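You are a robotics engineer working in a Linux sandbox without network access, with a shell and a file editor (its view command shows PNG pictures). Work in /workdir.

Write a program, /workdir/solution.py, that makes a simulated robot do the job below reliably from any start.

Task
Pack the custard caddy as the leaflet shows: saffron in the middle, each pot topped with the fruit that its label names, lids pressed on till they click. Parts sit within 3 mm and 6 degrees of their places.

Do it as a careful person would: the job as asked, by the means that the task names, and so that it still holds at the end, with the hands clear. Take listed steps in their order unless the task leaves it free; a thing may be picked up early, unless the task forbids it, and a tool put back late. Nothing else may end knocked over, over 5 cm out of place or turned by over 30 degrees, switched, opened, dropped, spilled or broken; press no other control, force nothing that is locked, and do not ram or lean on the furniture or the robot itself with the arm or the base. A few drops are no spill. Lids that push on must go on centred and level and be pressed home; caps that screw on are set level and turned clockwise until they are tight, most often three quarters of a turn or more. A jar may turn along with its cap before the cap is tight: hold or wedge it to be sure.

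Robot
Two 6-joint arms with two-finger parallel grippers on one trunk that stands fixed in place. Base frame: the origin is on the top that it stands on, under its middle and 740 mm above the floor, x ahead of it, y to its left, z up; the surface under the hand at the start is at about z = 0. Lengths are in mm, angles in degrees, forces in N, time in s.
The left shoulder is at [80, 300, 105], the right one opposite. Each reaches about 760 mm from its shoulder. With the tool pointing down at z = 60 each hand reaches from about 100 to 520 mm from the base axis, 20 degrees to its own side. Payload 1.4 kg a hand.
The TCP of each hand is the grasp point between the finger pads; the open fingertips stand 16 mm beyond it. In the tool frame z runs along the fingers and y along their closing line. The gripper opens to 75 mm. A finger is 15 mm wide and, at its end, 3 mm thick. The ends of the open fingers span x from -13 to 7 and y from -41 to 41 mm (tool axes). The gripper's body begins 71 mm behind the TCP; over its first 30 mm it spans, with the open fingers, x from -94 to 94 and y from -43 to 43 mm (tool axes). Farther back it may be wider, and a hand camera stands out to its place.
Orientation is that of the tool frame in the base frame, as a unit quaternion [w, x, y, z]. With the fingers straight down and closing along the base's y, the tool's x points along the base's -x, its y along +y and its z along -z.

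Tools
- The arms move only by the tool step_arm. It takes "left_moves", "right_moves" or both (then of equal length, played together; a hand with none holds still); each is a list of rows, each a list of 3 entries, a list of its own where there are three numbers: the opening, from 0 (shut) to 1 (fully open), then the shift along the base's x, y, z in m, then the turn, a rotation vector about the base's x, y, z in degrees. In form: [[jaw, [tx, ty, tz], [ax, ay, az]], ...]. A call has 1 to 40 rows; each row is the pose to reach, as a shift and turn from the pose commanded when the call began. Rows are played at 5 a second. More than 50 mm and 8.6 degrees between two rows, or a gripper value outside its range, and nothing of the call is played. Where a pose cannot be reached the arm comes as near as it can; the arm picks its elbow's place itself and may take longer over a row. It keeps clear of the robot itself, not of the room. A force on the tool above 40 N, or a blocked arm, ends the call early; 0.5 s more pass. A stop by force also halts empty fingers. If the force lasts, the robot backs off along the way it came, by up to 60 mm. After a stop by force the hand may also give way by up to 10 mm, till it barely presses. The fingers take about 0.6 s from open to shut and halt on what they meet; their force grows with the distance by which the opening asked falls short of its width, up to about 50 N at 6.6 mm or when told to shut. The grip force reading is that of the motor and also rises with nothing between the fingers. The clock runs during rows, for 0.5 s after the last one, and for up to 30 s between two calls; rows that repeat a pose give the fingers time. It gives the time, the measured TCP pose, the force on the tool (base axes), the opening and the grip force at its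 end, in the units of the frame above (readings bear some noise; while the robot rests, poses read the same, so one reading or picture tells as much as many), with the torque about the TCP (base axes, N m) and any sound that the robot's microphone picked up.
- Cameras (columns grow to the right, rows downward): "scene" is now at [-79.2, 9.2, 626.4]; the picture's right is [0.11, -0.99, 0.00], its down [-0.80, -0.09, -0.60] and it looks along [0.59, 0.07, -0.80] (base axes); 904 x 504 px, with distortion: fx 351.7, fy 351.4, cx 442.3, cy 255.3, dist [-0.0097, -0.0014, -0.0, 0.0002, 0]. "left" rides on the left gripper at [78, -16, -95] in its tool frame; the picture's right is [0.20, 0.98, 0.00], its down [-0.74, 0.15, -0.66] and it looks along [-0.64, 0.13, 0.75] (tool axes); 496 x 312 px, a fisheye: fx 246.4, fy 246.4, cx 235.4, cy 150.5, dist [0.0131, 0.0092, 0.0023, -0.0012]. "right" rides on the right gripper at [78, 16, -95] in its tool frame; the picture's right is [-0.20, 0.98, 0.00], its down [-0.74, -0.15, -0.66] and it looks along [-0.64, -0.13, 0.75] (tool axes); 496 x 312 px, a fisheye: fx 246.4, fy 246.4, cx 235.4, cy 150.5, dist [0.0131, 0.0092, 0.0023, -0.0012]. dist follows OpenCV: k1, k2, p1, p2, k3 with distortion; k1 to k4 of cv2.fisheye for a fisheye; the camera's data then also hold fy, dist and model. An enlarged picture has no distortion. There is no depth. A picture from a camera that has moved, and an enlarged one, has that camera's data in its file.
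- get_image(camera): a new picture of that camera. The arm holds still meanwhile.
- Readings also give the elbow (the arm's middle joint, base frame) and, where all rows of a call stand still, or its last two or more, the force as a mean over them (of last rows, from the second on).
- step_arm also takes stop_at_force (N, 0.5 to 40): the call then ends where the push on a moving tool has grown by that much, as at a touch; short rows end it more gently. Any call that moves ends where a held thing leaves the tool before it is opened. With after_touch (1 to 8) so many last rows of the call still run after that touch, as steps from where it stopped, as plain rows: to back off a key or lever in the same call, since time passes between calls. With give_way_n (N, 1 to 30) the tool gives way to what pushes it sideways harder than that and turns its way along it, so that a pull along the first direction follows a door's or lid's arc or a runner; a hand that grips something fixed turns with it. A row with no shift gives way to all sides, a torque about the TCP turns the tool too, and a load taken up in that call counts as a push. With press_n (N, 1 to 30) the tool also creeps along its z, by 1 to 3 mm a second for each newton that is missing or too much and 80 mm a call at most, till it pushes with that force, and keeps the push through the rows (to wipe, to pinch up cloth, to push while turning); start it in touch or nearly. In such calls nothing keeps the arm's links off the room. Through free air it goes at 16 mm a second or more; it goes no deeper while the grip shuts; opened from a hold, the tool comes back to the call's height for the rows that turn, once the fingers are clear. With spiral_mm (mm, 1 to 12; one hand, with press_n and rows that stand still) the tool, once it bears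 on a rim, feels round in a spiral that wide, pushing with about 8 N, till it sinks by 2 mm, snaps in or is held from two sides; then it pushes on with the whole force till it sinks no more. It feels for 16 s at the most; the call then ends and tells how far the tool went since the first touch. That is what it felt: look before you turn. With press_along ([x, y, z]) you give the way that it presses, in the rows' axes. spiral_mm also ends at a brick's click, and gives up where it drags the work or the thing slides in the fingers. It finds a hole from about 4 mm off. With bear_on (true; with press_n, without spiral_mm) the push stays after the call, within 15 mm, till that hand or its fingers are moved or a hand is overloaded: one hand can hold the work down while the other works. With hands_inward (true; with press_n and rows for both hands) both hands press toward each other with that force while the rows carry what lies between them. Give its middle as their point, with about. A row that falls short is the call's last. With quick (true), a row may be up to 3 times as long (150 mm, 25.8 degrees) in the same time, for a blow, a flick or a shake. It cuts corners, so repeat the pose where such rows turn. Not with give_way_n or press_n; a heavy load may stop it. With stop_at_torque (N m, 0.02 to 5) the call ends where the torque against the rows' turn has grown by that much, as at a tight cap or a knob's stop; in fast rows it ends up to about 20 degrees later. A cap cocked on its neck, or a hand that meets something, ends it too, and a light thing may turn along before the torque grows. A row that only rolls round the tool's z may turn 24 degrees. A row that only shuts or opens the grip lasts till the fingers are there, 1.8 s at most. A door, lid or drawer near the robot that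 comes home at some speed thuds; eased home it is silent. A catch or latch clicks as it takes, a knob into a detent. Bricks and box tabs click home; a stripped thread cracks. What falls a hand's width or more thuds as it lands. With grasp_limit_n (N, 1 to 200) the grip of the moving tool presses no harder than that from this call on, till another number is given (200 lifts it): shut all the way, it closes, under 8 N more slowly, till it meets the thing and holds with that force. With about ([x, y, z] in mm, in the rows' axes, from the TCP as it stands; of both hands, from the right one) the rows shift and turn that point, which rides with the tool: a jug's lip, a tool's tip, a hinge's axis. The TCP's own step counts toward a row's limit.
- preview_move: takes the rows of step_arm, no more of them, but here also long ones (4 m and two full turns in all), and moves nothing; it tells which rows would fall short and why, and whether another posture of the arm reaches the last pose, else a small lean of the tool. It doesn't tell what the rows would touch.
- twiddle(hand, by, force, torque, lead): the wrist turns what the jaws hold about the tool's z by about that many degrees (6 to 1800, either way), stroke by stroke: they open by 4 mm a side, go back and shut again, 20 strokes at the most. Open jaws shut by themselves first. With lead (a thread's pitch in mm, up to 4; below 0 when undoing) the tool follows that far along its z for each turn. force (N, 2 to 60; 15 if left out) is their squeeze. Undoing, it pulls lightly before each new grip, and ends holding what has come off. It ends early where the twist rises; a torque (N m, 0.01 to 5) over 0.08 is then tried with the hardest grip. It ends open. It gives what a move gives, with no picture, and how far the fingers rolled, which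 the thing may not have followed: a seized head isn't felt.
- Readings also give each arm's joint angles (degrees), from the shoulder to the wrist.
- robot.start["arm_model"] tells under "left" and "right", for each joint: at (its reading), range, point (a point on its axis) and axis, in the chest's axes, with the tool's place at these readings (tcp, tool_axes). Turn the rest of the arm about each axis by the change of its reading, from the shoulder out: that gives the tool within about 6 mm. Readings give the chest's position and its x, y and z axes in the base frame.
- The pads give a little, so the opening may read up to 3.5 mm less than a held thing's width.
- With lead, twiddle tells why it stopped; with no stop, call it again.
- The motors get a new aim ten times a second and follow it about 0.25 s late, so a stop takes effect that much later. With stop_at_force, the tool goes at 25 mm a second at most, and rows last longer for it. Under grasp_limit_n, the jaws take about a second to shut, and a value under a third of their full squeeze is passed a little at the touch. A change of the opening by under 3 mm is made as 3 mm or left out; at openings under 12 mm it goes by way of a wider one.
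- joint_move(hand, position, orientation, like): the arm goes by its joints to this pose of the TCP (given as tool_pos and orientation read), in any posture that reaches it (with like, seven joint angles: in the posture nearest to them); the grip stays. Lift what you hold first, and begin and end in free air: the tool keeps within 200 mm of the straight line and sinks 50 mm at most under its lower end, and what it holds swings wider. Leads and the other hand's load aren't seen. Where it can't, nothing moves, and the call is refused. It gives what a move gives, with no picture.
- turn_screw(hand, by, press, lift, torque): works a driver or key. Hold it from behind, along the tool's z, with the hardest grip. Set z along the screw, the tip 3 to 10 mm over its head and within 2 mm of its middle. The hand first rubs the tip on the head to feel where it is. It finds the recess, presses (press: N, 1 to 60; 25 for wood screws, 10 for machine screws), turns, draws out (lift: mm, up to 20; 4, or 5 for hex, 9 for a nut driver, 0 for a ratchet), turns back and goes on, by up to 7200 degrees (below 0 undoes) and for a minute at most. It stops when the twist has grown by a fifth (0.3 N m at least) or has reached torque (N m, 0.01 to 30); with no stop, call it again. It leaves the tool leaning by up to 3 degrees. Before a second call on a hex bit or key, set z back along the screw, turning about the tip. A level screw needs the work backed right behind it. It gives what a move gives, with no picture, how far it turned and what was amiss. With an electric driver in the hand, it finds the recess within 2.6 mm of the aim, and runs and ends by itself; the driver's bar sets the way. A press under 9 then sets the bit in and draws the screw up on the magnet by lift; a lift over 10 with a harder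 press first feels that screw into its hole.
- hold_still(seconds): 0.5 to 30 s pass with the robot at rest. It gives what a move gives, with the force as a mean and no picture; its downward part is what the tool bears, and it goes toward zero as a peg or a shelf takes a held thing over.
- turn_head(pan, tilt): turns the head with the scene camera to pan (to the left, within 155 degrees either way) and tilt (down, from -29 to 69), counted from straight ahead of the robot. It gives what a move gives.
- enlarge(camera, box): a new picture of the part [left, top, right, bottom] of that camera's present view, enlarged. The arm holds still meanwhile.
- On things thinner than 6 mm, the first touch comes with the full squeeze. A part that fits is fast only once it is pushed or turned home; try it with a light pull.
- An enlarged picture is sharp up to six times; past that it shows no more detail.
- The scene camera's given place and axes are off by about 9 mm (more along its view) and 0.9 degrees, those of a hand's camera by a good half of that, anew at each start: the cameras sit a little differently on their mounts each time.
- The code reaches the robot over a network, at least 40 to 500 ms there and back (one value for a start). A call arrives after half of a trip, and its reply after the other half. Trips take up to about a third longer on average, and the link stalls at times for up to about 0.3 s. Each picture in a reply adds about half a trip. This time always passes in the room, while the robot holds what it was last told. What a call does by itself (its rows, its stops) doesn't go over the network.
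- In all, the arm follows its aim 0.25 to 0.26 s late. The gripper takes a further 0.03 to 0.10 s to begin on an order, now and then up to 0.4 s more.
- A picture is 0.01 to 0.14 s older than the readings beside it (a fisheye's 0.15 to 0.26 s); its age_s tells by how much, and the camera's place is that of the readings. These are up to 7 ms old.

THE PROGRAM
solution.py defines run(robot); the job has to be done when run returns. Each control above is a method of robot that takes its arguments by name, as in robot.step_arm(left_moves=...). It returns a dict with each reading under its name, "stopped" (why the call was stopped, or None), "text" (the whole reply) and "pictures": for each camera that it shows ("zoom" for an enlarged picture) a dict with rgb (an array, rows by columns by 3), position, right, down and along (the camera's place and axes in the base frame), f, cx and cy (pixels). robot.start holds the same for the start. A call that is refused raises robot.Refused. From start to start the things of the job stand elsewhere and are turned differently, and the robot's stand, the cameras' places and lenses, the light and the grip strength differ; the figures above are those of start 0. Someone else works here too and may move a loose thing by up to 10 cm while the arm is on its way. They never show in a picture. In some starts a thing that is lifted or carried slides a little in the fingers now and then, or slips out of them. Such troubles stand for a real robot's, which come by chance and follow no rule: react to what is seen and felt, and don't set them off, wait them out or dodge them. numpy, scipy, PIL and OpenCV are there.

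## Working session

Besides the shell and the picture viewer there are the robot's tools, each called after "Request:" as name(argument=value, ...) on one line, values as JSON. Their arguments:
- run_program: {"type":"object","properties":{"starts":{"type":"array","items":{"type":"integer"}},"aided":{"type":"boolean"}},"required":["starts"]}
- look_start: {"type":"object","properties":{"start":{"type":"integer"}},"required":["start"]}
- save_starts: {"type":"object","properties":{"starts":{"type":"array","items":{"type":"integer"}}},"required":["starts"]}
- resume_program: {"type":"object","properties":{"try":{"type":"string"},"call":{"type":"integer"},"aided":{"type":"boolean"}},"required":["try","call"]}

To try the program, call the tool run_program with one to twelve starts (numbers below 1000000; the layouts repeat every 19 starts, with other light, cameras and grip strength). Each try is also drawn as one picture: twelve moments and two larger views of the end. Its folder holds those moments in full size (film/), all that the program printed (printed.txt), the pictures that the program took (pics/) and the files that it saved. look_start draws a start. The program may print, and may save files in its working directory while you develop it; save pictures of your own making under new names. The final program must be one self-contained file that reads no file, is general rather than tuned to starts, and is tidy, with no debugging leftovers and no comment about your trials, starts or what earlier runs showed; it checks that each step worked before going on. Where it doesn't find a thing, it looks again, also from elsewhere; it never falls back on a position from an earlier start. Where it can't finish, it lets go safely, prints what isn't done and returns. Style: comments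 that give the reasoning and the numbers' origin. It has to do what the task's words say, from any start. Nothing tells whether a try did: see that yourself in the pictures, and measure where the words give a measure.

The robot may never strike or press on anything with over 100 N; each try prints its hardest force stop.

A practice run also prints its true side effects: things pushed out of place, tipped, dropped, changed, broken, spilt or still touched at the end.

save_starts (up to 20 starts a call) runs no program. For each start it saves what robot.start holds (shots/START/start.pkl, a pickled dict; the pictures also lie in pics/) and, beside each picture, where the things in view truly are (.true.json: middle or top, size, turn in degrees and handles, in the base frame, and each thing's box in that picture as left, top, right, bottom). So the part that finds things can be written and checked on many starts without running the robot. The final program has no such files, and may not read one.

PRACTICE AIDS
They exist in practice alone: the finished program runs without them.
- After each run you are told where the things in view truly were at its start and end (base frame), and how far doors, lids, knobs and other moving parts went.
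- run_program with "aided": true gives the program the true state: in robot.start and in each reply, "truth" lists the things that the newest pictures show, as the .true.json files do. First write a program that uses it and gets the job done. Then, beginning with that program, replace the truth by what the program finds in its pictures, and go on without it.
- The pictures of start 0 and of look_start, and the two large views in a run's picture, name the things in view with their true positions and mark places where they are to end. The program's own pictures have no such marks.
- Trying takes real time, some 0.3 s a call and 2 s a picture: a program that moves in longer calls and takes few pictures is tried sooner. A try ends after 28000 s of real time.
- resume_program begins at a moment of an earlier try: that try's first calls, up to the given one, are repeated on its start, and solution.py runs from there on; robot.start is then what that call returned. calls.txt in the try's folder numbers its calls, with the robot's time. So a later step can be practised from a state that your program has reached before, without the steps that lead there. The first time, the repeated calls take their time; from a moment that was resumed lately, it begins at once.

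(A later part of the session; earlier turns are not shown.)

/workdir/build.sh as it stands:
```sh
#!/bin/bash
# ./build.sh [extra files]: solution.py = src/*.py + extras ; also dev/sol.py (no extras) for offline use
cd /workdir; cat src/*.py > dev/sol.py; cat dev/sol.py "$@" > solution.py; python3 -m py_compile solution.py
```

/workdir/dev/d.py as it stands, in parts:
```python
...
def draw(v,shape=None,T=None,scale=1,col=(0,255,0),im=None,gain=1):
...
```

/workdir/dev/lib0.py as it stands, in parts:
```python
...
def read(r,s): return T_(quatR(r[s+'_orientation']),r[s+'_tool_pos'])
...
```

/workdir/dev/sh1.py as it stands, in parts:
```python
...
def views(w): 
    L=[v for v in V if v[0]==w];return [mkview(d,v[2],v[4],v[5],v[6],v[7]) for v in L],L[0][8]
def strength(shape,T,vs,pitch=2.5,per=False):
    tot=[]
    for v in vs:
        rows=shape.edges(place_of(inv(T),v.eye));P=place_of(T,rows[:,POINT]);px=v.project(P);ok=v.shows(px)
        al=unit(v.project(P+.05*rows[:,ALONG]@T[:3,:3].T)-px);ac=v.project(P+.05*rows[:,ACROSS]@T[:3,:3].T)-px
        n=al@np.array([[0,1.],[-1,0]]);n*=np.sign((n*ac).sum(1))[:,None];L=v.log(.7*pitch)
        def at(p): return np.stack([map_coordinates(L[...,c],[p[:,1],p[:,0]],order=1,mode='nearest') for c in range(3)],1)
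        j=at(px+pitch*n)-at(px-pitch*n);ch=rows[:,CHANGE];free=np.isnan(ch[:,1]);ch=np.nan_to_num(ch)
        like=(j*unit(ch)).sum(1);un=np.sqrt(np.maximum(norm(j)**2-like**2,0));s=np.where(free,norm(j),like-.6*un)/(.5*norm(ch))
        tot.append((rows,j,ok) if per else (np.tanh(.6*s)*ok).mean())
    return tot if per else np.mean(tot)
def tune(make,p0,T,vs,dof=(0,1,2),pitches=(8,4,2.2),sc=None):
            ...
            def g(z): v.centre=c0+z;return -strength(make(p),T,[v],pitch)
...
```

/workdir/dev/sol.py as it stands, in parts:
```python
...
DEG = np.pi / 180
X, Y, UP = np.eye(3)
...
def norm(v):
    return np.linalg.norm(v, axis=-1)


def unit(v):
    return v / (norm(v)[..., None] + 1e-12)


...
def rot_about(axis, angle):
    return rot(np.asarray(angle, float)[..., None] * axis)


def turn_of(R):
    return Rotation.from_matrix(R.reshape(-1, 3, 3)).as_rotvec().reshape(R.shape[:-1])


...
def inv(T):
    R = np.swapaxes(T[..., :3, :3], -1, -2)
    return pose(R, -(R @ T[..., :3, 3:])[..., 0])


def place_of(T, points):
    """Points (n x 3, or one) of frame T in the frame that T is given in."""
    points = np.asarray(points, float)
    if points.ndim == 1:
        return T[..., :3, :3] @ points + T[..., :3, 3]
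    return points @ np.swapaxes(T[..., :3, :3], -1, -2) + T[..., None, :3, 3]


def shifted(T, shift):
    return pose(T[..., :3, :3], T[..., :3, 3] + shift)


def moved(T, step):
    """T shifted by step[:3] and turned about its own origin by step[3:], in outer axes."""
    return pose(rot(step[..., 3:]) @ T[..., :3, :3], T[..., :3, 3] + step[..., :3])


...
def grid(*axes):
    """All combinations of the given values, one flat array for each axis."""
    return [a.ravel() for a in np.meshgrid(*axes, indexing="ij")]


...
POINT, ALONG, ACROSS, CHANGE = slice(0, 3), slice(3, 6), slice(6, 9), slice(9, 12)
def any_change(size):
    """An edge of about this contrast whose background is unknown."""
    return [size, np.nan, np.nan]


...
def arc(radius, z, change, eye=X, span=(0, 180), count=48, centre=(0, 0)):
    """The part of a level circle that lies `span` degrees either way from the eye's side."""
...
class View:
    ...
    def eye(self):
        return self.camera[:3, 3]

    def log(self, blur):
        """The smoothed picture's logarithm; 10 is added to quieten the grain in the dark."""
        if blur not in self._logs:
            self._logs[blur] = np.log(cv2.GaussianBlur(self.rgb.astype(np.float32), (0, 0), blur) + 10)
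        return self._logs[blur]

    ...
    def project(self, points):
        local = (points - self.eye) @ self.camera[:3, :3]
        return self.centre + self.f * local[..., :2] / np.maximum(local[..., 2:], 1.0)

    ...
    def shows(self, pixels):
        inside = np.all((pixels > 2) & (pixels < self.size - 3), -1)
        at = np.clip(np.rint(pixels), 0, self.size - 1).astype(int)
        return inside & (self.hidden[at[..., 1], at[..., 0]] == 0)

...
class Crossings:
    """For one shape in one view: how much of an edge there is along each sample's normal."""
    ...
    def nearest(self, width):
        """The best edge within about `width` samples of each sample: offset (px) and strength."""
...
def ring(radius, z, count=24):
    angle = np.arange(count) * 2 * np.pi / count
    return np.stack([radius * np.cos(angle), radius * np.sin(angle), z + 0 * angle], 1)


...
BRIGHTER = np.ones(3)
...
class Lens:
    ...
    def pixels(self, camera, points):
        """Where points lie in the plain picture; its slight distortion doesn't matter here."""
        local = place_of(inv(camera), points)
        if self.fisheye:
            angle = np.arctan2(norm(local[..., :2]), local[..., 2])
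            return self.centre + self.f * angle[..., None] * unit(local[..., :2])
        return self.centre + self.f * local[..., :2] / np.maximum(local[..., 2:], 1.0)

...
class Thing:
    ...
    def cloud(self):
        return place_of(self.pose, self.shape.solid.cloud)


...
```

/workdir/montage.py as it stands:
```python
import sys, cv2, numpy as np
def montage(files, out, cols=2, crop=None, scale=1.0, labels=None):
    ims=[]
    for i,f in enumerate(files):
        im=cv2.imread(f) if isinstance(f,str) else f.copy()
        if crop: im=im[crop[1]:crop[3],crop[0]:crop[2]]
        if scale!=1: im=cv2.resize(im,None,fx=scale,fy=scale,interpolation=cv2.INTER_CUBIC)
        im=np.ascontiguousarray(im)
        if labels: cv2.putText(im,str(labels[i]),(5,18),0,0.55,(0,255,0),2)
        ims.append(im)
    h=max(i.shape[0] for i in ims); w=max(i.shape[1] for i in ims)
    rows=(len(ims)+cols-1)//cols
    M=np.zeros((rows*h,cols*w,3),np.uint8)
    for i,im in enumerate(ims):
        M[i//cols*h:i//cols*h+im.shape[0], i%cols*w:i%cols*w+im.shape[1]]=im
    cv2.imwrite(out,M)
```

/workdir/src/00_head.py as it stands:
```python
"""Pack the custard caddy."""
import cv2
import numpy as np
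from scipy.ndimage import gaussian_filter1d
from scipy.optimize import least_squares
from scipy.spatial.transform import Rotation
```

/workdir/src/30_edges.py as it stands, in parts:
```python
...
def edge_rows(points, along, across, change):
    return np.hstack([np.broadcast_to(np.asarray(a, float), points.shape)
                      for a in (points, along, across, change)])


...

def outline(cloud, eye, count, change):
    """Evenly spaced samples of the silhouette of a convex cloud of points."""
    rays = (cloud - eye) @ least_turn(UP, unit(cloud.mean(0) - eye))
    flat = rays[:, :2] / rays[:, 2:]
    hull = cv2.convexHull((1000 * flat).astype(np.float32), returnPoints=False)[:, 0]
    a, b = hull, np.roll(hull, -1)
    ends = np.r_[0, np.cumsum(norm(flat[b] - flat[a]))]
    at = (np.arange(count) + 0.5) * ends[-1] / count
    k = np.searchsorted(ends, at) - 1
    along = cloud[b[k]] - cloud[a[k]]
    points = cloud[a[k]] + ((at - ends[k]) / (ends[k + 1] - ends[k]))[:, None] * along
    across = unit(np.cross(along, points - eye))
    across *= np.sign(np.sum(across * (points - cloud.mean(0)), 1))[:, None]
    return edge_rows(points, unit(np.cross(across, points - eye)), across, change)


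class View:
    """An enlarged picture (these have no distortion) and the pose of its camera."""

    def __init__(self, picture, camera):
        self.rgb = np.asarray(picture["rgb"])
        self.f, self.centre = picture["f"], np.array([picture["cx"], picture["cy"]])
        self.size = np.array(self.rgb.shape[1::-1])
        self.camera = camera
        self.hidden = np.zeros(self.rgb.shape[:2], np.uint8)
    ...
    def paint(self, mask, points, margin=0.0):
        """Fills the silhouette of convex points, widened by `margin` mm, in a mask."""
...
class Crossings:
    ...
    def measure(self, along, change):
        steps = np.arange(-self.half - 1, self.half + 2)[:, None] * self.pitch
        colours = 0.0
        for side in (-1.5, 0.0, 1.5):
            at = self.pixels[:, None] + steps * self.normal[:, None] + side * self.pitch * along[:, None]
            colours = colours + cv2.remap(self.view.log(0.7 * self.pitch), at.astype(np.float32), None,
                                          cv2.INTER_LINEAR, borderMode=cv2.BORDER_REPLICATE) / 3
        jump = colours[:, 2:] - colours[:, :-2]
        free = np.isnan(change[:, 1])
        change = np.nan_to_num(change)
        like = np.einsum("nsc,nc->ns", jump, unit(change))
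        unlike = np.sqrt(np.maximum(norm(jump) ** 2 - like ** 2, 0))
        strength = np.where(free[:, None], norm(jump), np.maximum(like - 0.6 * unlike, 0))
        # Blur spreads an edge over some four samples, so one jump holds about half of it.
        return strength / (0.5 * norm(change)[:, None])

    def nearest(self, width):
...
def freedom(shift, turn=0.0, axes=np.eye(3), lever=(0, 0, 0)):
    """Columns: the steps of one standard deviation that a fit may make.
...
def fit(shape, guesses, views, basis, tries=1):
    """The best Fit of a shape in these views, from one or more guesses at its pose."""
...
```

```bash
cd /workdir && python3 - <<'E'
s=open('src/30_edges.py').read()
a=s.index('def outline(');b=s.index('class View:')
s=s[:a]+'''class Convex:
    """The hull of some points, its faces coloured by `paint(centres, normals)`.

    Colours are logarithms against the white of the table and the boards. The edges that show
    are the outline, and the creases between faces of unlike colour.
    """

    def __init__(self, cloud, paint, count):
        hull = ConvexHull(cloud)
        self.cloud, self.count, self.planes = cloud[hull.vertices], count, hull.equations
        self.centres = cloud[hull.simplices].mean(1)
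        self.colours = np.broadcast_to(paint(self.centres, self.planes[:, :3]), self.centres.shape)
        face, corner = np.nonzero(hull.neighbors > np.arange(len(self.planes))[:, None])
        self.faces = np.stack([face, hull.neighbors[face, corner]], 1)
        self.starts = cloud[hull.simplices[face, (corner + 1) % 3]]
        self.spans = cloud[hull.simplices[face, (corner + 2) % 3]] - self.starts
        self.crease = norm(np.diff(self.colours[self.faces], axis=1)[:, 0]) > 0.15

    def edges(self, eye):
        facing = (self.planes @ np.r_[eye, 1] > 0)[self.faces]
        shown = np.flatnonzero((facing[:, 0] != facing[:, 1]) | (facing[:, 0] & self.crease))
        ends = np.cumsum(norm(np.cross(self.spans[shown], unit(self.starts[shown] - eye))))
        at = (np.arange(self.count) + 0.5) * ends[-1] / self.count
        pick = np.searchsorted(ends, at)
        k = shown[pick]
        share = (ends[pick] - at) / np.diff(ends, prepend=0)[pick]
        points = self.starts[k] + share[:, None] * self.spans[k]
        near, far = np.where(facing[k, :1], self.faces[k], self.faces[k, ::-1]).T
        across = unit(np.cross(self.spans[k], points - eye))
        across *= np.sign(np.sum(across * (points - self.centres[near]), 1))[:, None]
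        change = facing[k].all(1)[:, None] * self.colours[far] - self.colours[near]
        return edge_rows(points, unit(np.cross(across, points - eye)), across, change)


'''+s[b:]
s=s.replace('''        change = np.nan_to_num(change)
''','''        change = np.nan_to_num(change)
        # Shadows change the brightness alone, so where the hue changes brightness counts for less.
        grey = change.mean(1, keepdims=True)
        damping = 0.55 * (norm(change - grey) > 0.2 * norm(change))[:, None] * ~free[:, None]
        change = change - damping * grey
        jump = jump - damping[:, None] * jump.mean(2, keepdims=True)
''')
open('src/30_edges.py','w').write(s)
s=open('src/00_head.py').read().replace('from scipy.spatial.transform','from scipy.spatial import ConvexHull\nfrom scipy.spatial.transform');open('src/00_head.py','w').write(s)
s=open('dev/sh1.py').read()
s=s.replace("ch=np.nan_to_num(ch)\n","ch=np.nan_to_num(ch);j0=j\n        g=ch.mean(1,keepdims=True);dm=.55*(norm(ch-g)>.2*norm(ch))[:,None]*~free[:,None];ch=ch-dm*g;j=j-dm*j.mean(1,keepdims=True)\n").replace("(rows,j,ok)","(rows,j0,ok)")
open('dev/sh1.py','w').write(s)
E
./build.sh; cat > dev/sh2.py <<'E'
from sh1 import *
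def turned(profile,count=36): return np.vstack([ring(r,z,count) for r,z in profile])
def tin(p):
    rb,rc,zc,h=p
    return Convex(turned([(rb,0),(rc,zc),(rc-.02,h)],48),lambda c,n:np.where(c[:,2:]>zc,(-.45,-1.5,-1.6),(-.1,-.4,-1.5)),90)
def banana(p):
    r,rt,c,h=p
    return Convex(turned([(rt,0),(r,c),(r,h-c),(rt,h)],48),lambda c,n:np.where(abs(n[:,2:])>.99,(.05,-.05,-.45),(-.2,-.27,-.7)),70)
def ball(n=12): return turned([(np.sin(a),np.cos(a)) for a in np.linspace(.01,np.pi-.01,n+1)],2*n)
def grape(p): return Convex(ball(14)*p+[0,0,11],lambda c,n:(-.7,-1.1,-.9),50)
SX=np.array([-14,-12.5,-9,-4,2,8,12,14.])
def straw(p):
    c=turned(zip(p[:8],SX),28)*[p[8]/15,1,1]
    return Convex(c@rot_about(Y,(90+p[9])*DEG).T+[0,0,14.5],lambda c,n:(-.8,-1.7,-1.6),60)
def apple(p):
    R,th,hl,cy,rx=p;th=th*DEG
    x,a=grid(np.linspace(-hl,hl,13),np.linspace(0,th,9));r=R*np.sqrt(1-(x/rx)**2)
    pts=np.vstack([np.stack([x,r*np.cos(a),r*np.sin(a)],1),[[-hl,0,0],[hl,0,0]]])*[1,S,1]+[0,-S*cy,0]
    cut=np.array([X,-X,-UP,[0,-S*np.sin(th),np.cos(th)]])
    return Convex(pts,lambda c,n:np.where((n@cut.T).max(1,keepdims=True)>.999,(-.2,-.25,-.6),(-.15,-.8,-1.2)),80)
if __name__=='__main__':
  ims=[]
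  for w,make,p0,h,dof,sc in (('tin',tin,(17.6,18,30,38.6),20,(0,1,2),None),('banana',banana,(14.5,12.5,2,16),8,(0,1,2),None),('grape',grape,(12.5,11,11),11,(0,1,2),None),
        ('straw',straw,(6,11,14.5,15.3,14,11,7,2,14.5,20),14,(0,1,2,5),[1]*9+[3]),('apple',apple,(24,66,18,12,24),11,(0,1,2,5),[1,3,1,0,1])):
    vs,T=views(w);T=shifted(T,-UP*h)
    if w=='apple':
        best=[]
        for S in (1,-1): f=fit(type('A',(),dict(detail=.25,edges=staticmethod(apple(p0).edges))),T,vs,freedom(3,(0,0,3)));best.append((f.score,S,f.pose))
        print([b[:2] for b in best]);_,S,T=max(best,key=lambda b:b[0])
    else: T=fit(type('A',(),dict(detail=.25,edges=staticmethod(make(p0).edges))),T,vs,freedom(3)).pose
    print(w,views(w)[1][:3,3],(turn_of(T[:3,:3])/DEG).round(1));p,T=tune(make,p0,T,vs,dof,sc=sc)
    c=place_of(inv(views(w)[1]),place_of(T,make(p).cloud));print('  bbox in truth frame',c.min(0),c.max(0))
    ims+=[draw(v,make(p),T,.62,gain=1.5) for v in vs[:6]]
  montage(ims,'../tmp/m0.png',6)
E
cd dev && time python3 sh2.py
```

```text
tin [458. 384.  30.] [ -0.  -0. -99.]
8 0.457 [17.03 17.51 29.86 38.78] [457.6 384.6  12.9] [ -0.  -0. -99.]
4 0.389 [16.85 17.55 29.68 38.73] [457.6 384.6  12.9] [ -0.  -0. -99.]
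2.2 0.299 [16.77 17.82 29.09 38.39] [457.7 384.5  13.4] [ -0.  -0. -99.]
  bbox in truth frame [-18.271 -18.233 -16.589] [17.376 17.414 21.806]
banana [218. 271.   8.] [  0.   0. 165.]
8 0.097 [14.5 12.5  2.  16. ] [215.6 271.1   2.3] [  0.   0. 165.]
4 0.155 [14.5 12.5  2.  16. ] [215.6 271.1   2.3] [  0.   0. 165.]
2.2 0.127 [14.5  12.5   2.   15.99] [215.6 271.1   2.3] [  0.   0. 165.]
  bbox in truth frame [-12.126 -13.987  -5.658] [16.875 15.014 10.329]
grape [ 468. -125.   11.] [  0.   0. 169.]
8 0.402 [13.   10.36  9.96] [ 468.  -124.     0.5] [  0.   0. 169.]
4 0.402 [12.38 11.56  9.38] [ 468.2 -124.2    0.3] [  0.   0. 169.]
2.2 0.358 [12.38 11.56  9.38] [ 468.2 -124.2    0.3] [  0.   0. 169.]
  bbox in truth frame [-12.425 -12.375  -9.089] [12.326 10.744  9.676]
straw [225. -89.  14.] [ 0.  0. 18.]
8 0.319 [ 5.98 11.02 14.5  15.27 13.98 11.09  6.97  1.98 14.56 20.11] [225.9 -89.9   0.8] [ 0.  0. 18.]
4 0.23 [ 5.98 11.02 14.5  15.26 13.98 11.09  6.97  1.98 14.56 20.11] [225.9 -89.9   0.8] [ 0.  0. 18.]
2.2 0.16 [ 5.98 11.02 14.5  15.26 13.98 11.09  6.97  1.98 14.56 20.11] [225.9 -89.9   0.8] [ 0.  0. 18.]
  bbox in truth frame [-14.814 -16.442 -12.089] [14.409 14.088 17.659]
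[(np.float64(0.12498991474889531), 1), (np.float64(0.04005920995972247), -1)]
apple [ 431. -427.   11.] [ 0.   0.  93.7]
8 0.31 [23.44 64.94 18.08 12.   24.03] [ 428.3 -428.9    2.1] [ 0.   0.  94.8]
4 0.347 [23.36 64.6  17.96 12.   24.06] [ 428.4 -428.8    2.2] [ 0.   0.  94.9]
2.2 0.281 [23.32 64.45 17.9  12.   24.07] [ 428.4 -428.8    2.2] [ 0.   0.  94.9]
  bbox in truth frame [-19.598  -9.582  -8.841] [16.443 14.006 12.196]
real	1m10.700s
user	1m10.339s
sys	0m0.324s
```

View /workdir/tmp/m0.png

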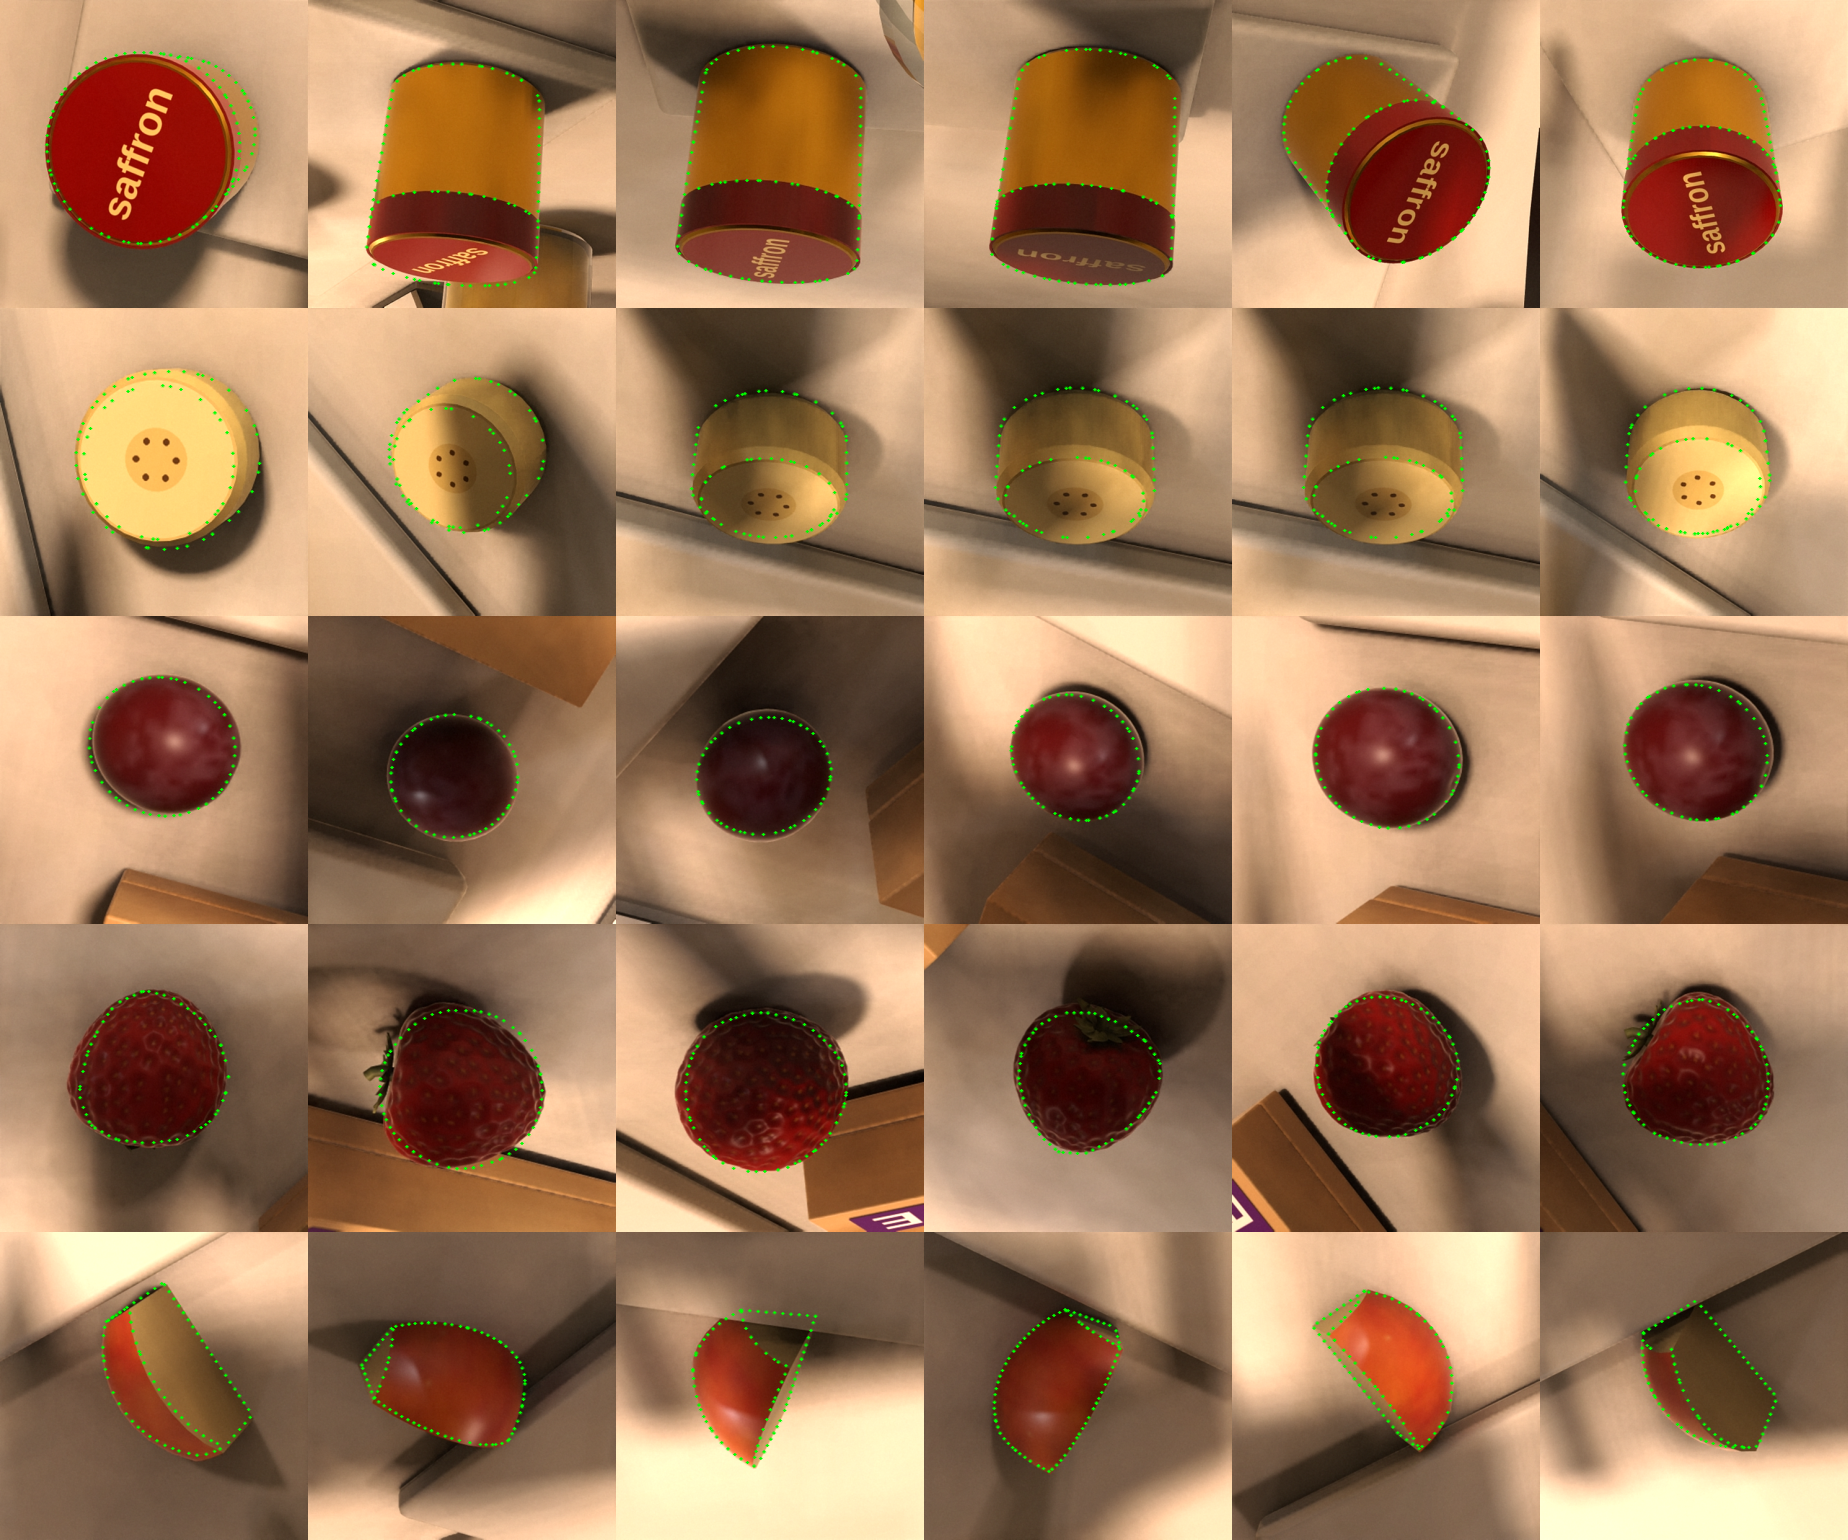

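```bash
cd /workdir && cat > dev/bundle.py <<'E'
from d import *
import copy
class W:
    def __init__(s,o,detail): s.edges=o.edges;s.detail=detail
def normals(rows,T,v):
    P=place_of(T,rows[:,POINT]);px=v.project(P)
    al=unit(v.project(P+.05*rows[:,ALONG]@T[:3,:3].T)-px);ac=v.project(P+.05*rows[:,ACROSS]@T[:3,:3].T)-px
    n=al@np.array([[0,1.],[-1,0]]);return px,n*np.sign((n*ac).sum(1))[:,None]
def bundle(make,p0,sp,sets,detail=.2,widths=(5,4,3,2,1.5,1.2,1,1),sv=.7,spose=(3,3,3,1,1,3)):
    """sets: list of [T, views]; views' cameras get shifted."""
    p=np.array(p0,float);sp=np.array(sp,float);n=len(p);nv=sum(len(s[1]) for s in sets);N=n+6*len(sets)+3*nv;Z=np.zeros(N)
    B=np.diag(np.array(spose)*[1,1,1,DEG,DEG,DEG])
    for w in widths:
        sh=W(make(p),detail);pert=[make(p+np.eye(n)[i]*sp[i]*.2) if sp[i] else None for i in range(n)];A=[];b=[];t=[];iv=n+6*len(sets)
        for si,(T,vs) in enumerate(sets):
            for v in vs:
                c=Crossings(sh,T,v,np.eye(6),3*w*detail+1e-3);off,st=c.nearest(w);J=np.zeros((len(off),N));eye=place_of(inv(T),v.eye)
                for i in range(n):
                    if pert[i] is None: continue
                    o=[]
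                    for s_ in (sh,pert[i]):
                        if hasattr(s_,'count'): s_.count*=10
                        rows=s_.edges(eye);px,nn=normals(rows,T,v)
                        if hasattr(s_,'count'): s_.count//=10
                        dd=norm(place_of(T,rows[None,:,POINT])-place_of(T,c.points)[:,None])*c.pixels_per_mm*.15+norm(px[None]-c.pixels[:,None])+30*(1-c.normal@nn.T);k=dd.argmin(1)
                        o.append(((px[k]-c.pixels)*nn[k]).sum(1))
                    J[:,i]=o[1]/.2
                J[:,n+6*si:n+6*si+6]=c.slopes@B;J[:,iv:iv+3]=-c.slopes[:,:3]*sv;iv+=3
                A.append(J/c.pitch);b.append(off/c.pitch);t.append(np.tanh(st**2))
        A=np.vstack(A);b=np.concatenate(b);t=np.concatenate(t);z=np.zeros(N)
        for _ in range(5):
            wt=t/(1+((b-A@z)/(.5*w))**2);z=np.linalg.solve(A.T@(wt[:,None]*A)+np.eye(N),A.T@(wt*b)-Z)
        Z+=z;p=p+z[:n]*sp;iv=n+6*len(sets)
        for si,s in enumerate(sets):
            s[0]=moved(s[0],B@z[n+6*si:n+6*si+6])
            for v in s[1]: v.camera=shifted(v.camera,z[iv:iv+3]*sv);iv+=3
    print('score %.2f'%(t*np.exp(-.5*(b-A@z)**2)).mean(),p.round(2),'viewshift rms %.2f'%(Z[n+6*len(sets):].std()*sv))
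    return p
def colours(shape,T,vs,pitch=2.5):
    """mean measured jump per distinct expected change"""
    D={}
    for v in vs:
        rows=shape.edges(place_of(inv(T),v.eye));px,n=normals(rows,T,v);ok=v.shows(px);L=v.log(.7*pitch)
        at=lambda q:cv2.remap(L,q[None].astype(np.float32),None,cv2.INTER_LINEAR)[0]
        j=at(px+pitch*n)-at(px-pitch*n)
        for r_,j_ in zip(rows[ok],j[ok]): D.setdefault(tuple(np.nan_to_num(r_[CHANGE]).round(2)),[]).append(2*j_)
    for k,x in D.items(): print('   ',np.array(k),len(x),np.median(x,0).round(2),np.std(x,0).round(2))
E
cat > dev/sh3.py <<'E'
from sh2 import *
import sh2;sh2.S=1
from bundle import *
def straw(p):
    c=turned(zip(p[:8],SX*p[10]/14),28)*[p[8]/15,1,1]
    return Convex(c@rot_about(Y,(90+p[9])*DEG).T+[0,0,14.5],lambda c,n:(-.8,-1.7,-1.6),70)
ims=[]
for w,make,p0,sp,T0 in (('tin',tin,(17.3,17.9,29.5,38.7),[.5]*4,(457.7,384.5,13)),('banana',banana,(14.5,13,2,16),[.5]*4,(215.6,271.1,2.3)),('grape',grape,(12.5,11,11),[.4]*3,(468.2,-124.2,.3)),
        ('straw',straw,(8,12,15,15.5,14,11,7,2,14.5,20,14),[1.5]*9+[6,1],(225.9,-89.9,.8)),('apple',apple,(23.6,65,18,12,24),[.5,2,.4,0,.5],(428.4,-428.8,2.2))):
    vs,T=views(w);Tt=T.copy();T=T.copy();T[:3,3]=T0;sets=[[T,vs]]
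    p=bundle(make,p0,sp,sets,spose=(3,3,3,.5,.5,.7));T=sets[0][0];print(w,T[:3,3]);colours(make(p),T,vs)
    c=place_of(inv(Tt),place_of(T,make(p).cloud));print('  bbox in truth frame',c.min(0),c.max(0))
    if w=='straw': ims+=[draw(v,make(p),T,.62,gain=1.5) for v in vs[:6]]
for w in ('pot','dome'): ims+=[draw(v,None,None,.62,gain=1.3) for v in views(w)[0][:6]]
montage(ims,'../tmp/m0.png',6)
E
cd dev && time python3 sh3.py
```

```text
score 0.33 [17.38 18.08 29.57 38.3 ] viewshift rms 0.34
tin [457.799 384.765  13.096]
    [0.35 1.1  0.1 ] 51 [0.51 1.32 0.1 ] [0.38 0.43 0.47]
    [0.1 0.4 1.5] 313 [-0.04  0.26  0.89] [0.43 0.42 0.47]
    [-0.35 -1.1  -0.1 ] 103 [-0.68 -1.44 -0.11] [0.46 0.46 0.29]
    [0.45 1.5  1.6 ] 253 [0.66 1.52 1.65] [0.68 0.79 1.07]
  bbox in truth frame [-18.525 -18.394 -17.065] [17.686 17.758 21.561]
score 0.36 [14.37 12.9   1.96 17.01] viewshift rms 0.25
banana [216.13  271.22    1.476]
    [0.2  0.27 0.7 ] 293 [-0.17 -0.1   0.3 ] [0.39 0.41 0.48]
    [0.25 0.22 0.25] 192 [0.18 0.24 0.39] [0.23 0.25 0.36]
    [-0.25 -0.22 -0.25] 3 [-0.29 -0.35 -0.43] [0.07 0.01 0.23]
    [-0.05  0.05  0.45] 72 [-0.44 -0.37  0.08] [0.4  0.42 0.46]
  bbox in truth frame [-12.495 -14.086  -6.604] [16.294 14.707 10.566]
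score 0.53 [12.18 11.13 10.99] viewshift rms 0.69
grape [ 467.221 -125.448    2.063]
    [0.7 1.1 0.9] 400 [0.7  0.97 0.94] [0.34 0.45 0.49]
  bbox in truth frame [-11.482 -10.528  -8.93 ] [12.876 11.728 13.056]
score 0.20 [ 8.53 11.65 14.41 16.09 14.75 12.05  5.96  2.   13.45 19.66 14.75] viewshift rms 0.41
straw [226.069 -90.068   0.349]
    [0.8 1.7 1.6] 560 [0.24 0.67 0.65] [0.46 0.73 0.75]
  bbox in truth frame [-15.775 -17.407 -12.316] [15.18  14.781 16.214]
score 0.40 [23.77 64.28 17.85 12.   24.68] viewshift rms 0.69
apple [ 428.619 -428.576    2.92 ]
    [0.15 0.8  1.2 ] 271 [-0.05  0.47  0.63] [0.48 0.57 0.66]
    [-0.05  0.55  0.6 ] 81 [-0.17  0.51  0.51] [0.29 0.47 0.63]
    [0.2  0.25 0.6 ] 214 [0.2  0.29 0.57] [0.46 0.45 0.52]
    [ 0.05 -0.55 -0.6 ] 74 [ 0.11 -0.82 -0.96] [0.37 0.48 0.58]
  bbox in truth frame [-19.28   -9.558  -8.211] [16.504 14.257 13.349]
real	0m11.057s
user	0m10.875s
sys	0m0.156s
```

View /workdir/tmp/m0.png

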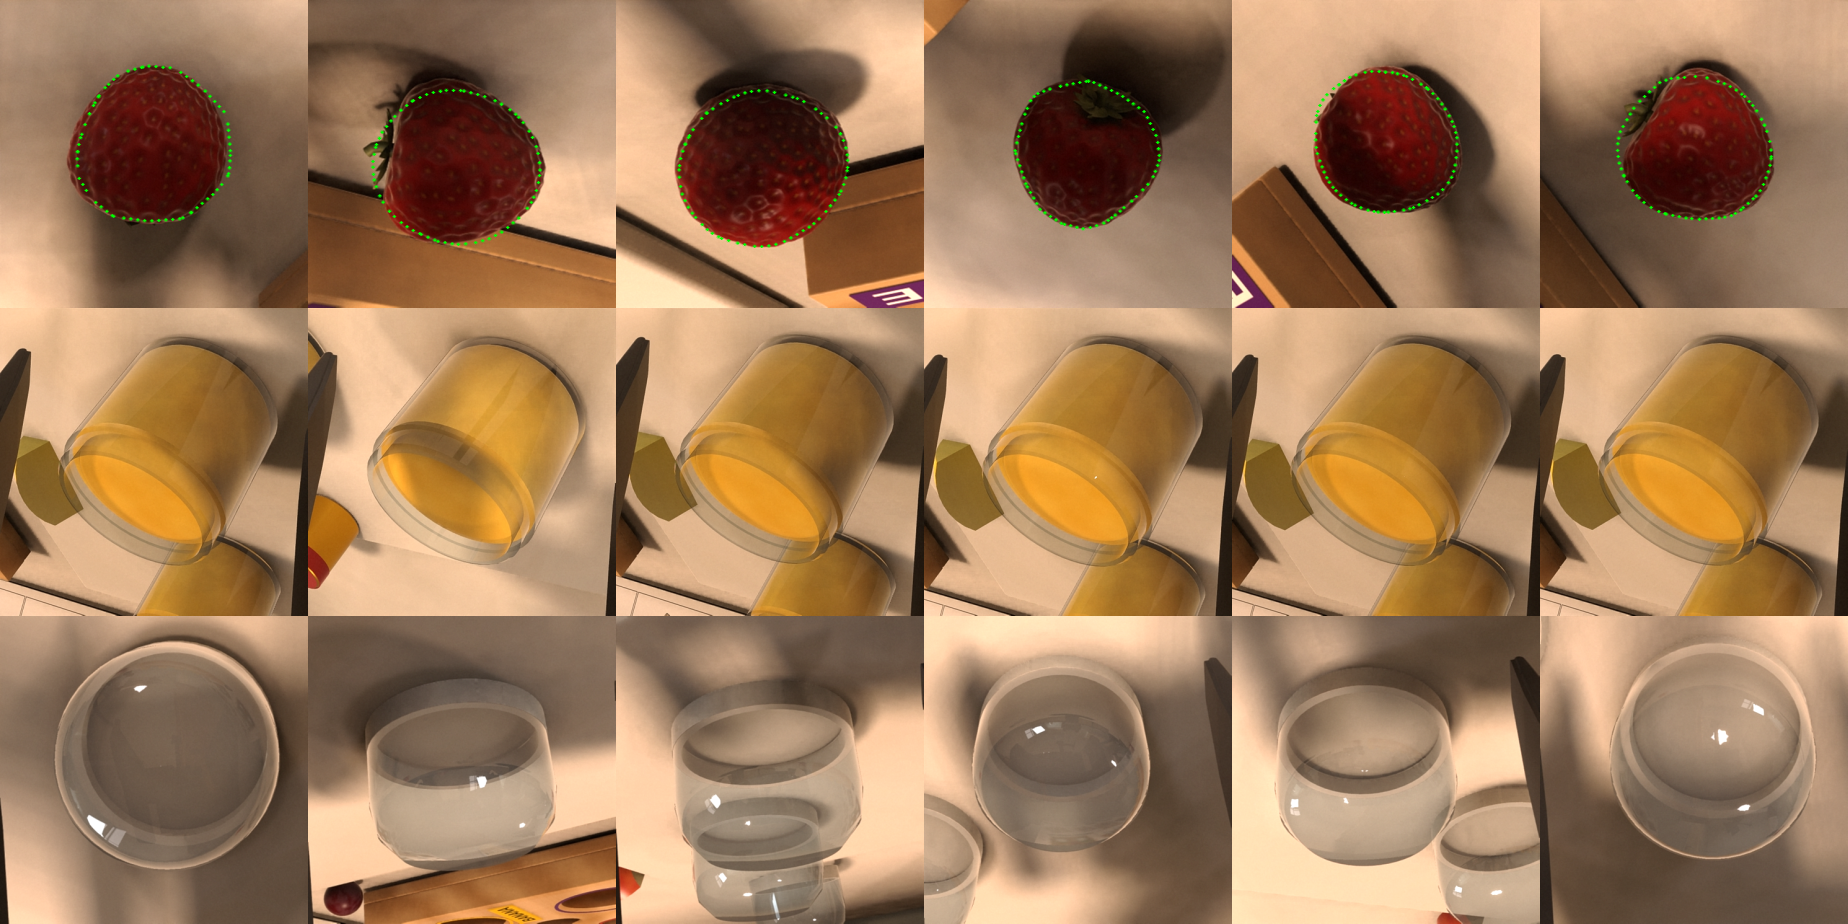

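```bash
cd /workdir/dev && cat > v1.py <<'E'
from sh1 import *
vs,T=views('dome');ims=[]
for i in (0,3,4,5):
    L=vs[i].log(1.2);g=L.mean(2);g=g-cv2.GaussianBlur(g,(0,0),25);ims.append(cv2.cvtColor(np.clip(128+g*450,0,255).astype(np.uint8),cv2.COLOR_GRAY2BGR))
for i in (0,3,4,5):
    L=vs[i].log(2.5);g=L[...,2]-L[...,0];g=g-np.median(g[:20]);ims.append(cv2.cvtColor(np.clip(90+g*600,0,255).astype(np.uint8),cv2.COLOR_GRAY2BGR))
montage(ims,'../tmp/m0.png',4,scale=.9)
E
python3 v1.py
```

```text
(no output)
```

View /workdir/tmp/m0.png

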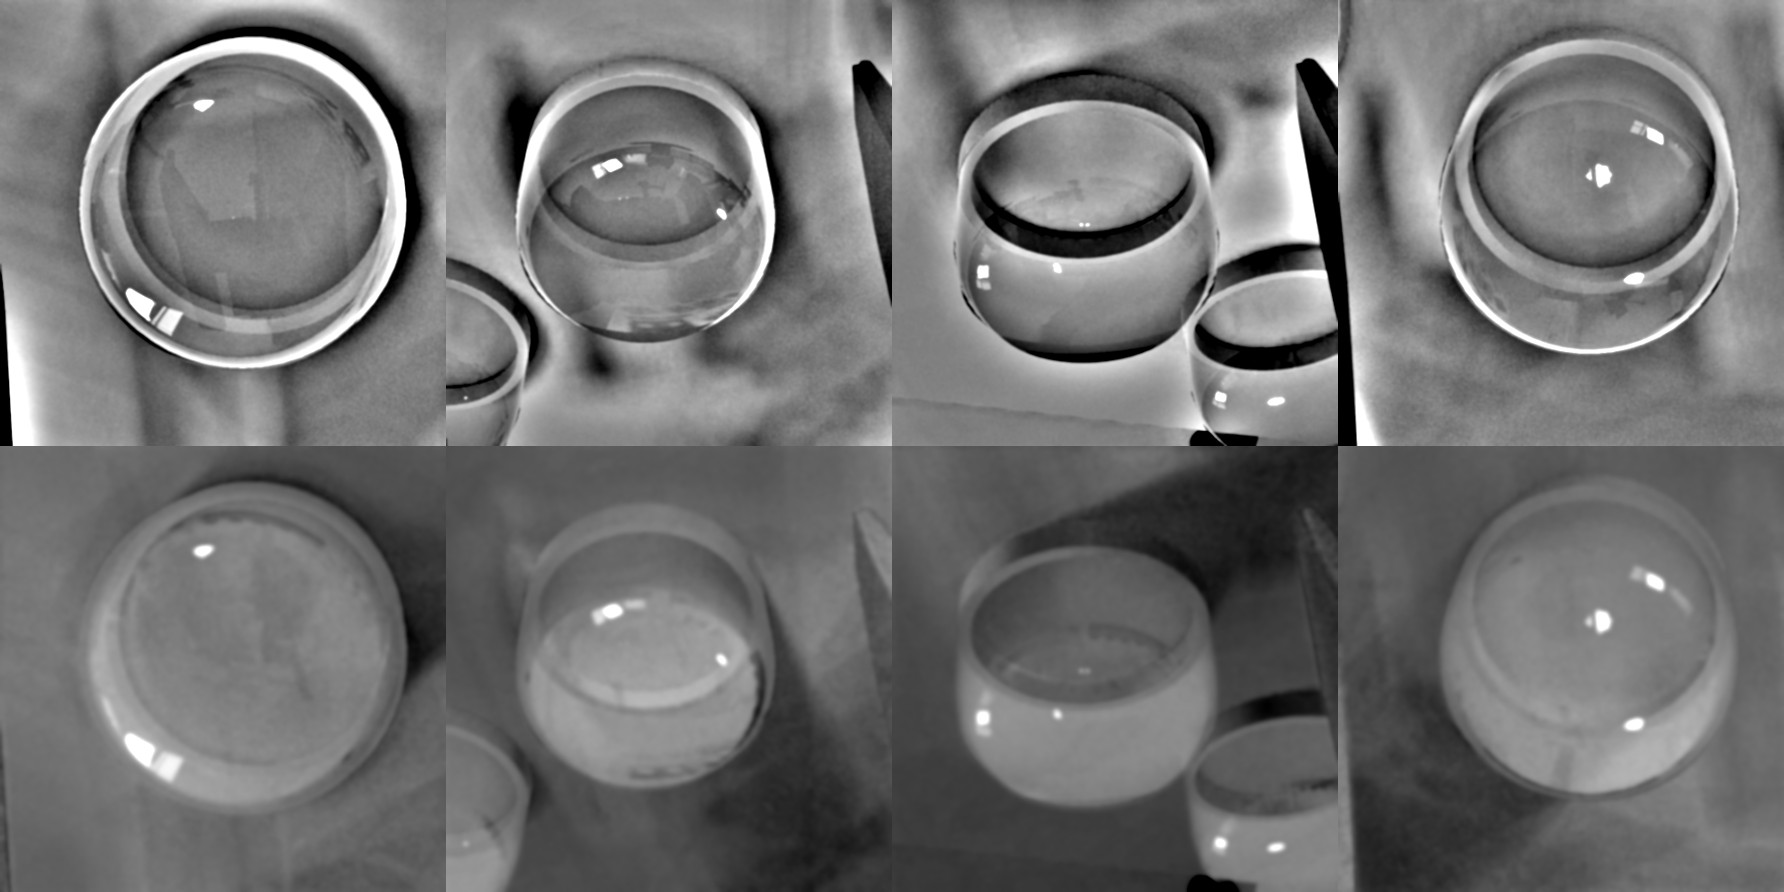

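```bash
cd /workdir/dev && cat > sh4.py <<'E'
from sh2 import *
from bundle import *
class Lid:
    def __init__(s,p):
        s.p=p;s.count=40
        s.hull=Convex(turned([(p[1],0),(p[3],25),(p[4],33),(p[5],39),(p[6],p[7])],48),lambda c,n:any_change(-.2),40)
    def edges(s,eye):
        p=s.p;k=s.count//40;s.hull.count=s.count
        return np.vstack([arc(p[0],p[2],.25*BRIGHTER,eye,(0,180),56*k),arc(p[1],p[2],-.2*BRIGHTER,eye,(0,180),40*k),s.hull.edges(eye)])
class Pot:
    def __init__(s,p):
        s.p=p;s.count=40
        s.hull=Convex(turned([(p[0],p[1]),(p[0],p[2])],48),lambda c,n:np.where(abs(n[:,2:])>.9,(.1,-.05,-.6),(.1,-.05,-.5)),40)
    def edges(s,eye):
        p=s.p;k=s.count//40;s.hull.count=s.count
        return np.vstack([s.hull.edges(eye),arc(p[0],p[2],(-.11,-.1,0),eye,(0,70),40*k),arc(p[3],p[4],-.12*BRIGHTER,eye,(0,80),40*k),arc(p[3],p[4],.12*BRIGHTER,eye,(100,180),40*k),
           arc(p[5],p[4],-.13*BRIGHTER,eye,(0,80),40*k),arc(p[5],p[4],.13*BRIGHTER,eye,(100,180),40*k),arc(p[6],p[7],any_change(.14),eye,(0,80),40*k)])
def terms(u):
    x,y,z=u.T;return np.stack([1+0*x,x,y,z,x*y,x*z,y*z,x*x,y*y,x*x*x,x*x*y,x*x*z,x*y*y,x*y*z,y*y*y,y*y*z],1)
U=ball(14)
def straw(p): return Convex(U*(terms(U)@p)[:,None]+[0,0,14.5],lambda c,n:(-.8,-1.7,-1.6),70)
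if __name__=='__main__':
  ims=[]
  for w,make,p0,sp,h,det in (('dome',Lid,(26.2,29.4,8,29,27,23,17,43),[.5,.3,1,.5,1,1,1,.5],21.5,.25),('pot',Pot,(26.7,4,42.9,23.6,53,25.4,28,45.5),[.4,1,1,.4,.1,.4,.2,1],26.5,.25),('straw',straw,[15]+[0]*15,[1.5]*16,14.5,.4)):
    vs,T=views(w);Tt=T.copy();T=shifted(T,-UP*h)
    T=fit(W(make(p0),det),T,vs,freedom(2.5),tries=2).pose;sets=[[T,vs]]
    p=bundle(make,p0,sp,sets,detail=det,spose=(3,3,3,.5,.5,.3) if w!='straw' else (.3,.3,.3,.1,.1,.1));T=sets[0][0];print(w,T[:3,3],Tt[:3,3]);colours(make(p),T,vs)
    if w=='straw': c=make(p).cloud;print('  bbox',c.min(0),c.max(0))
    ims+=[draw(v,make(p),T,.62,gain=1.3) for v in vs[:6]]
  montage(ims,'../tmp/m0.png',6)
E
time python3 sh4.py
```

```text
score 0.59 [26.62 29.58  8.08 29.44 26.79 23.47 20.63 42.12] viewshift rms 0.62
dome [ 316.756 -272.1     10.584] [ 318. -271.   32.]
    [0.25 0.25 0.25] 448 [0.29 0.3  0.32] [0.22 0.23 0.25]
    [-0.2 -0.2 -0.2] 320 [-0.13 -0.12 -0.12] [0.45 0.48 0.51]
    [0.2 0.  0. ] 320 [ 0.01 -0.02 -0.07] [0.67 0.67 0.7 ]
score 0.54 [26.68  4.28 42.36 24.53 52.87 24.66 28.12 45.27] viewshift rms 0.16
pot [311.334 289.912  11.244] [312. 290.  37.]
    [-0.1   0.05  0.5 ] 200 [-0.24 -0.13  0.13] [0.27 0.27 0.24]
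    [-0.1   0.05  0.6 ] 120 [-0.21  0.03  1.1 ] [0.18 0.24 0.57]
    [-0.11 -0.1   0.  ] 128 [-0.17 -0.1   0.06] [0.22 0.27 0.5 ]
    [-0.12 -0.12 -0.12] 144 [-0.28 -0.22  0.03] [0.11 0.14 0.21]
    [0.12 0.12 0.12] 144 [0.32 0.28 0.28] [0.08 0.09 0.22]
    [-0.13 -0.13 -0.13] 144 [-0.26 -0.2   0.04] [0.11 0.12 0.18]
    [0.13 0.13 0.13] 144 [0.33 0.3  0.29] [0.07 0.08 0.22]
    [0.14 0.   0.  ] 144 [0.08 0.12 0.37] [0.22 0.22 0.36]
score 0.39 [14.49 -0.09 -0.23 -0.35  0.59 -0.14 -0.5   0.86  1.16  0.64 -1.1   0.54 -1.83 -1.76  1.39  0.74] viewshift rms 0.46
straw [223.919 -90.537   0.929] [225. -89.  14.]
    [0.8 1.7 1.6] 560 [0.42 1.01 1.01] [0.47 0.73 0.76]
  bbox [-14.953 -14.774  -0.337] [15.91  16.806 28.647]
real	0m24.177s
user	0m22.907s
sys	0m1.264s
```

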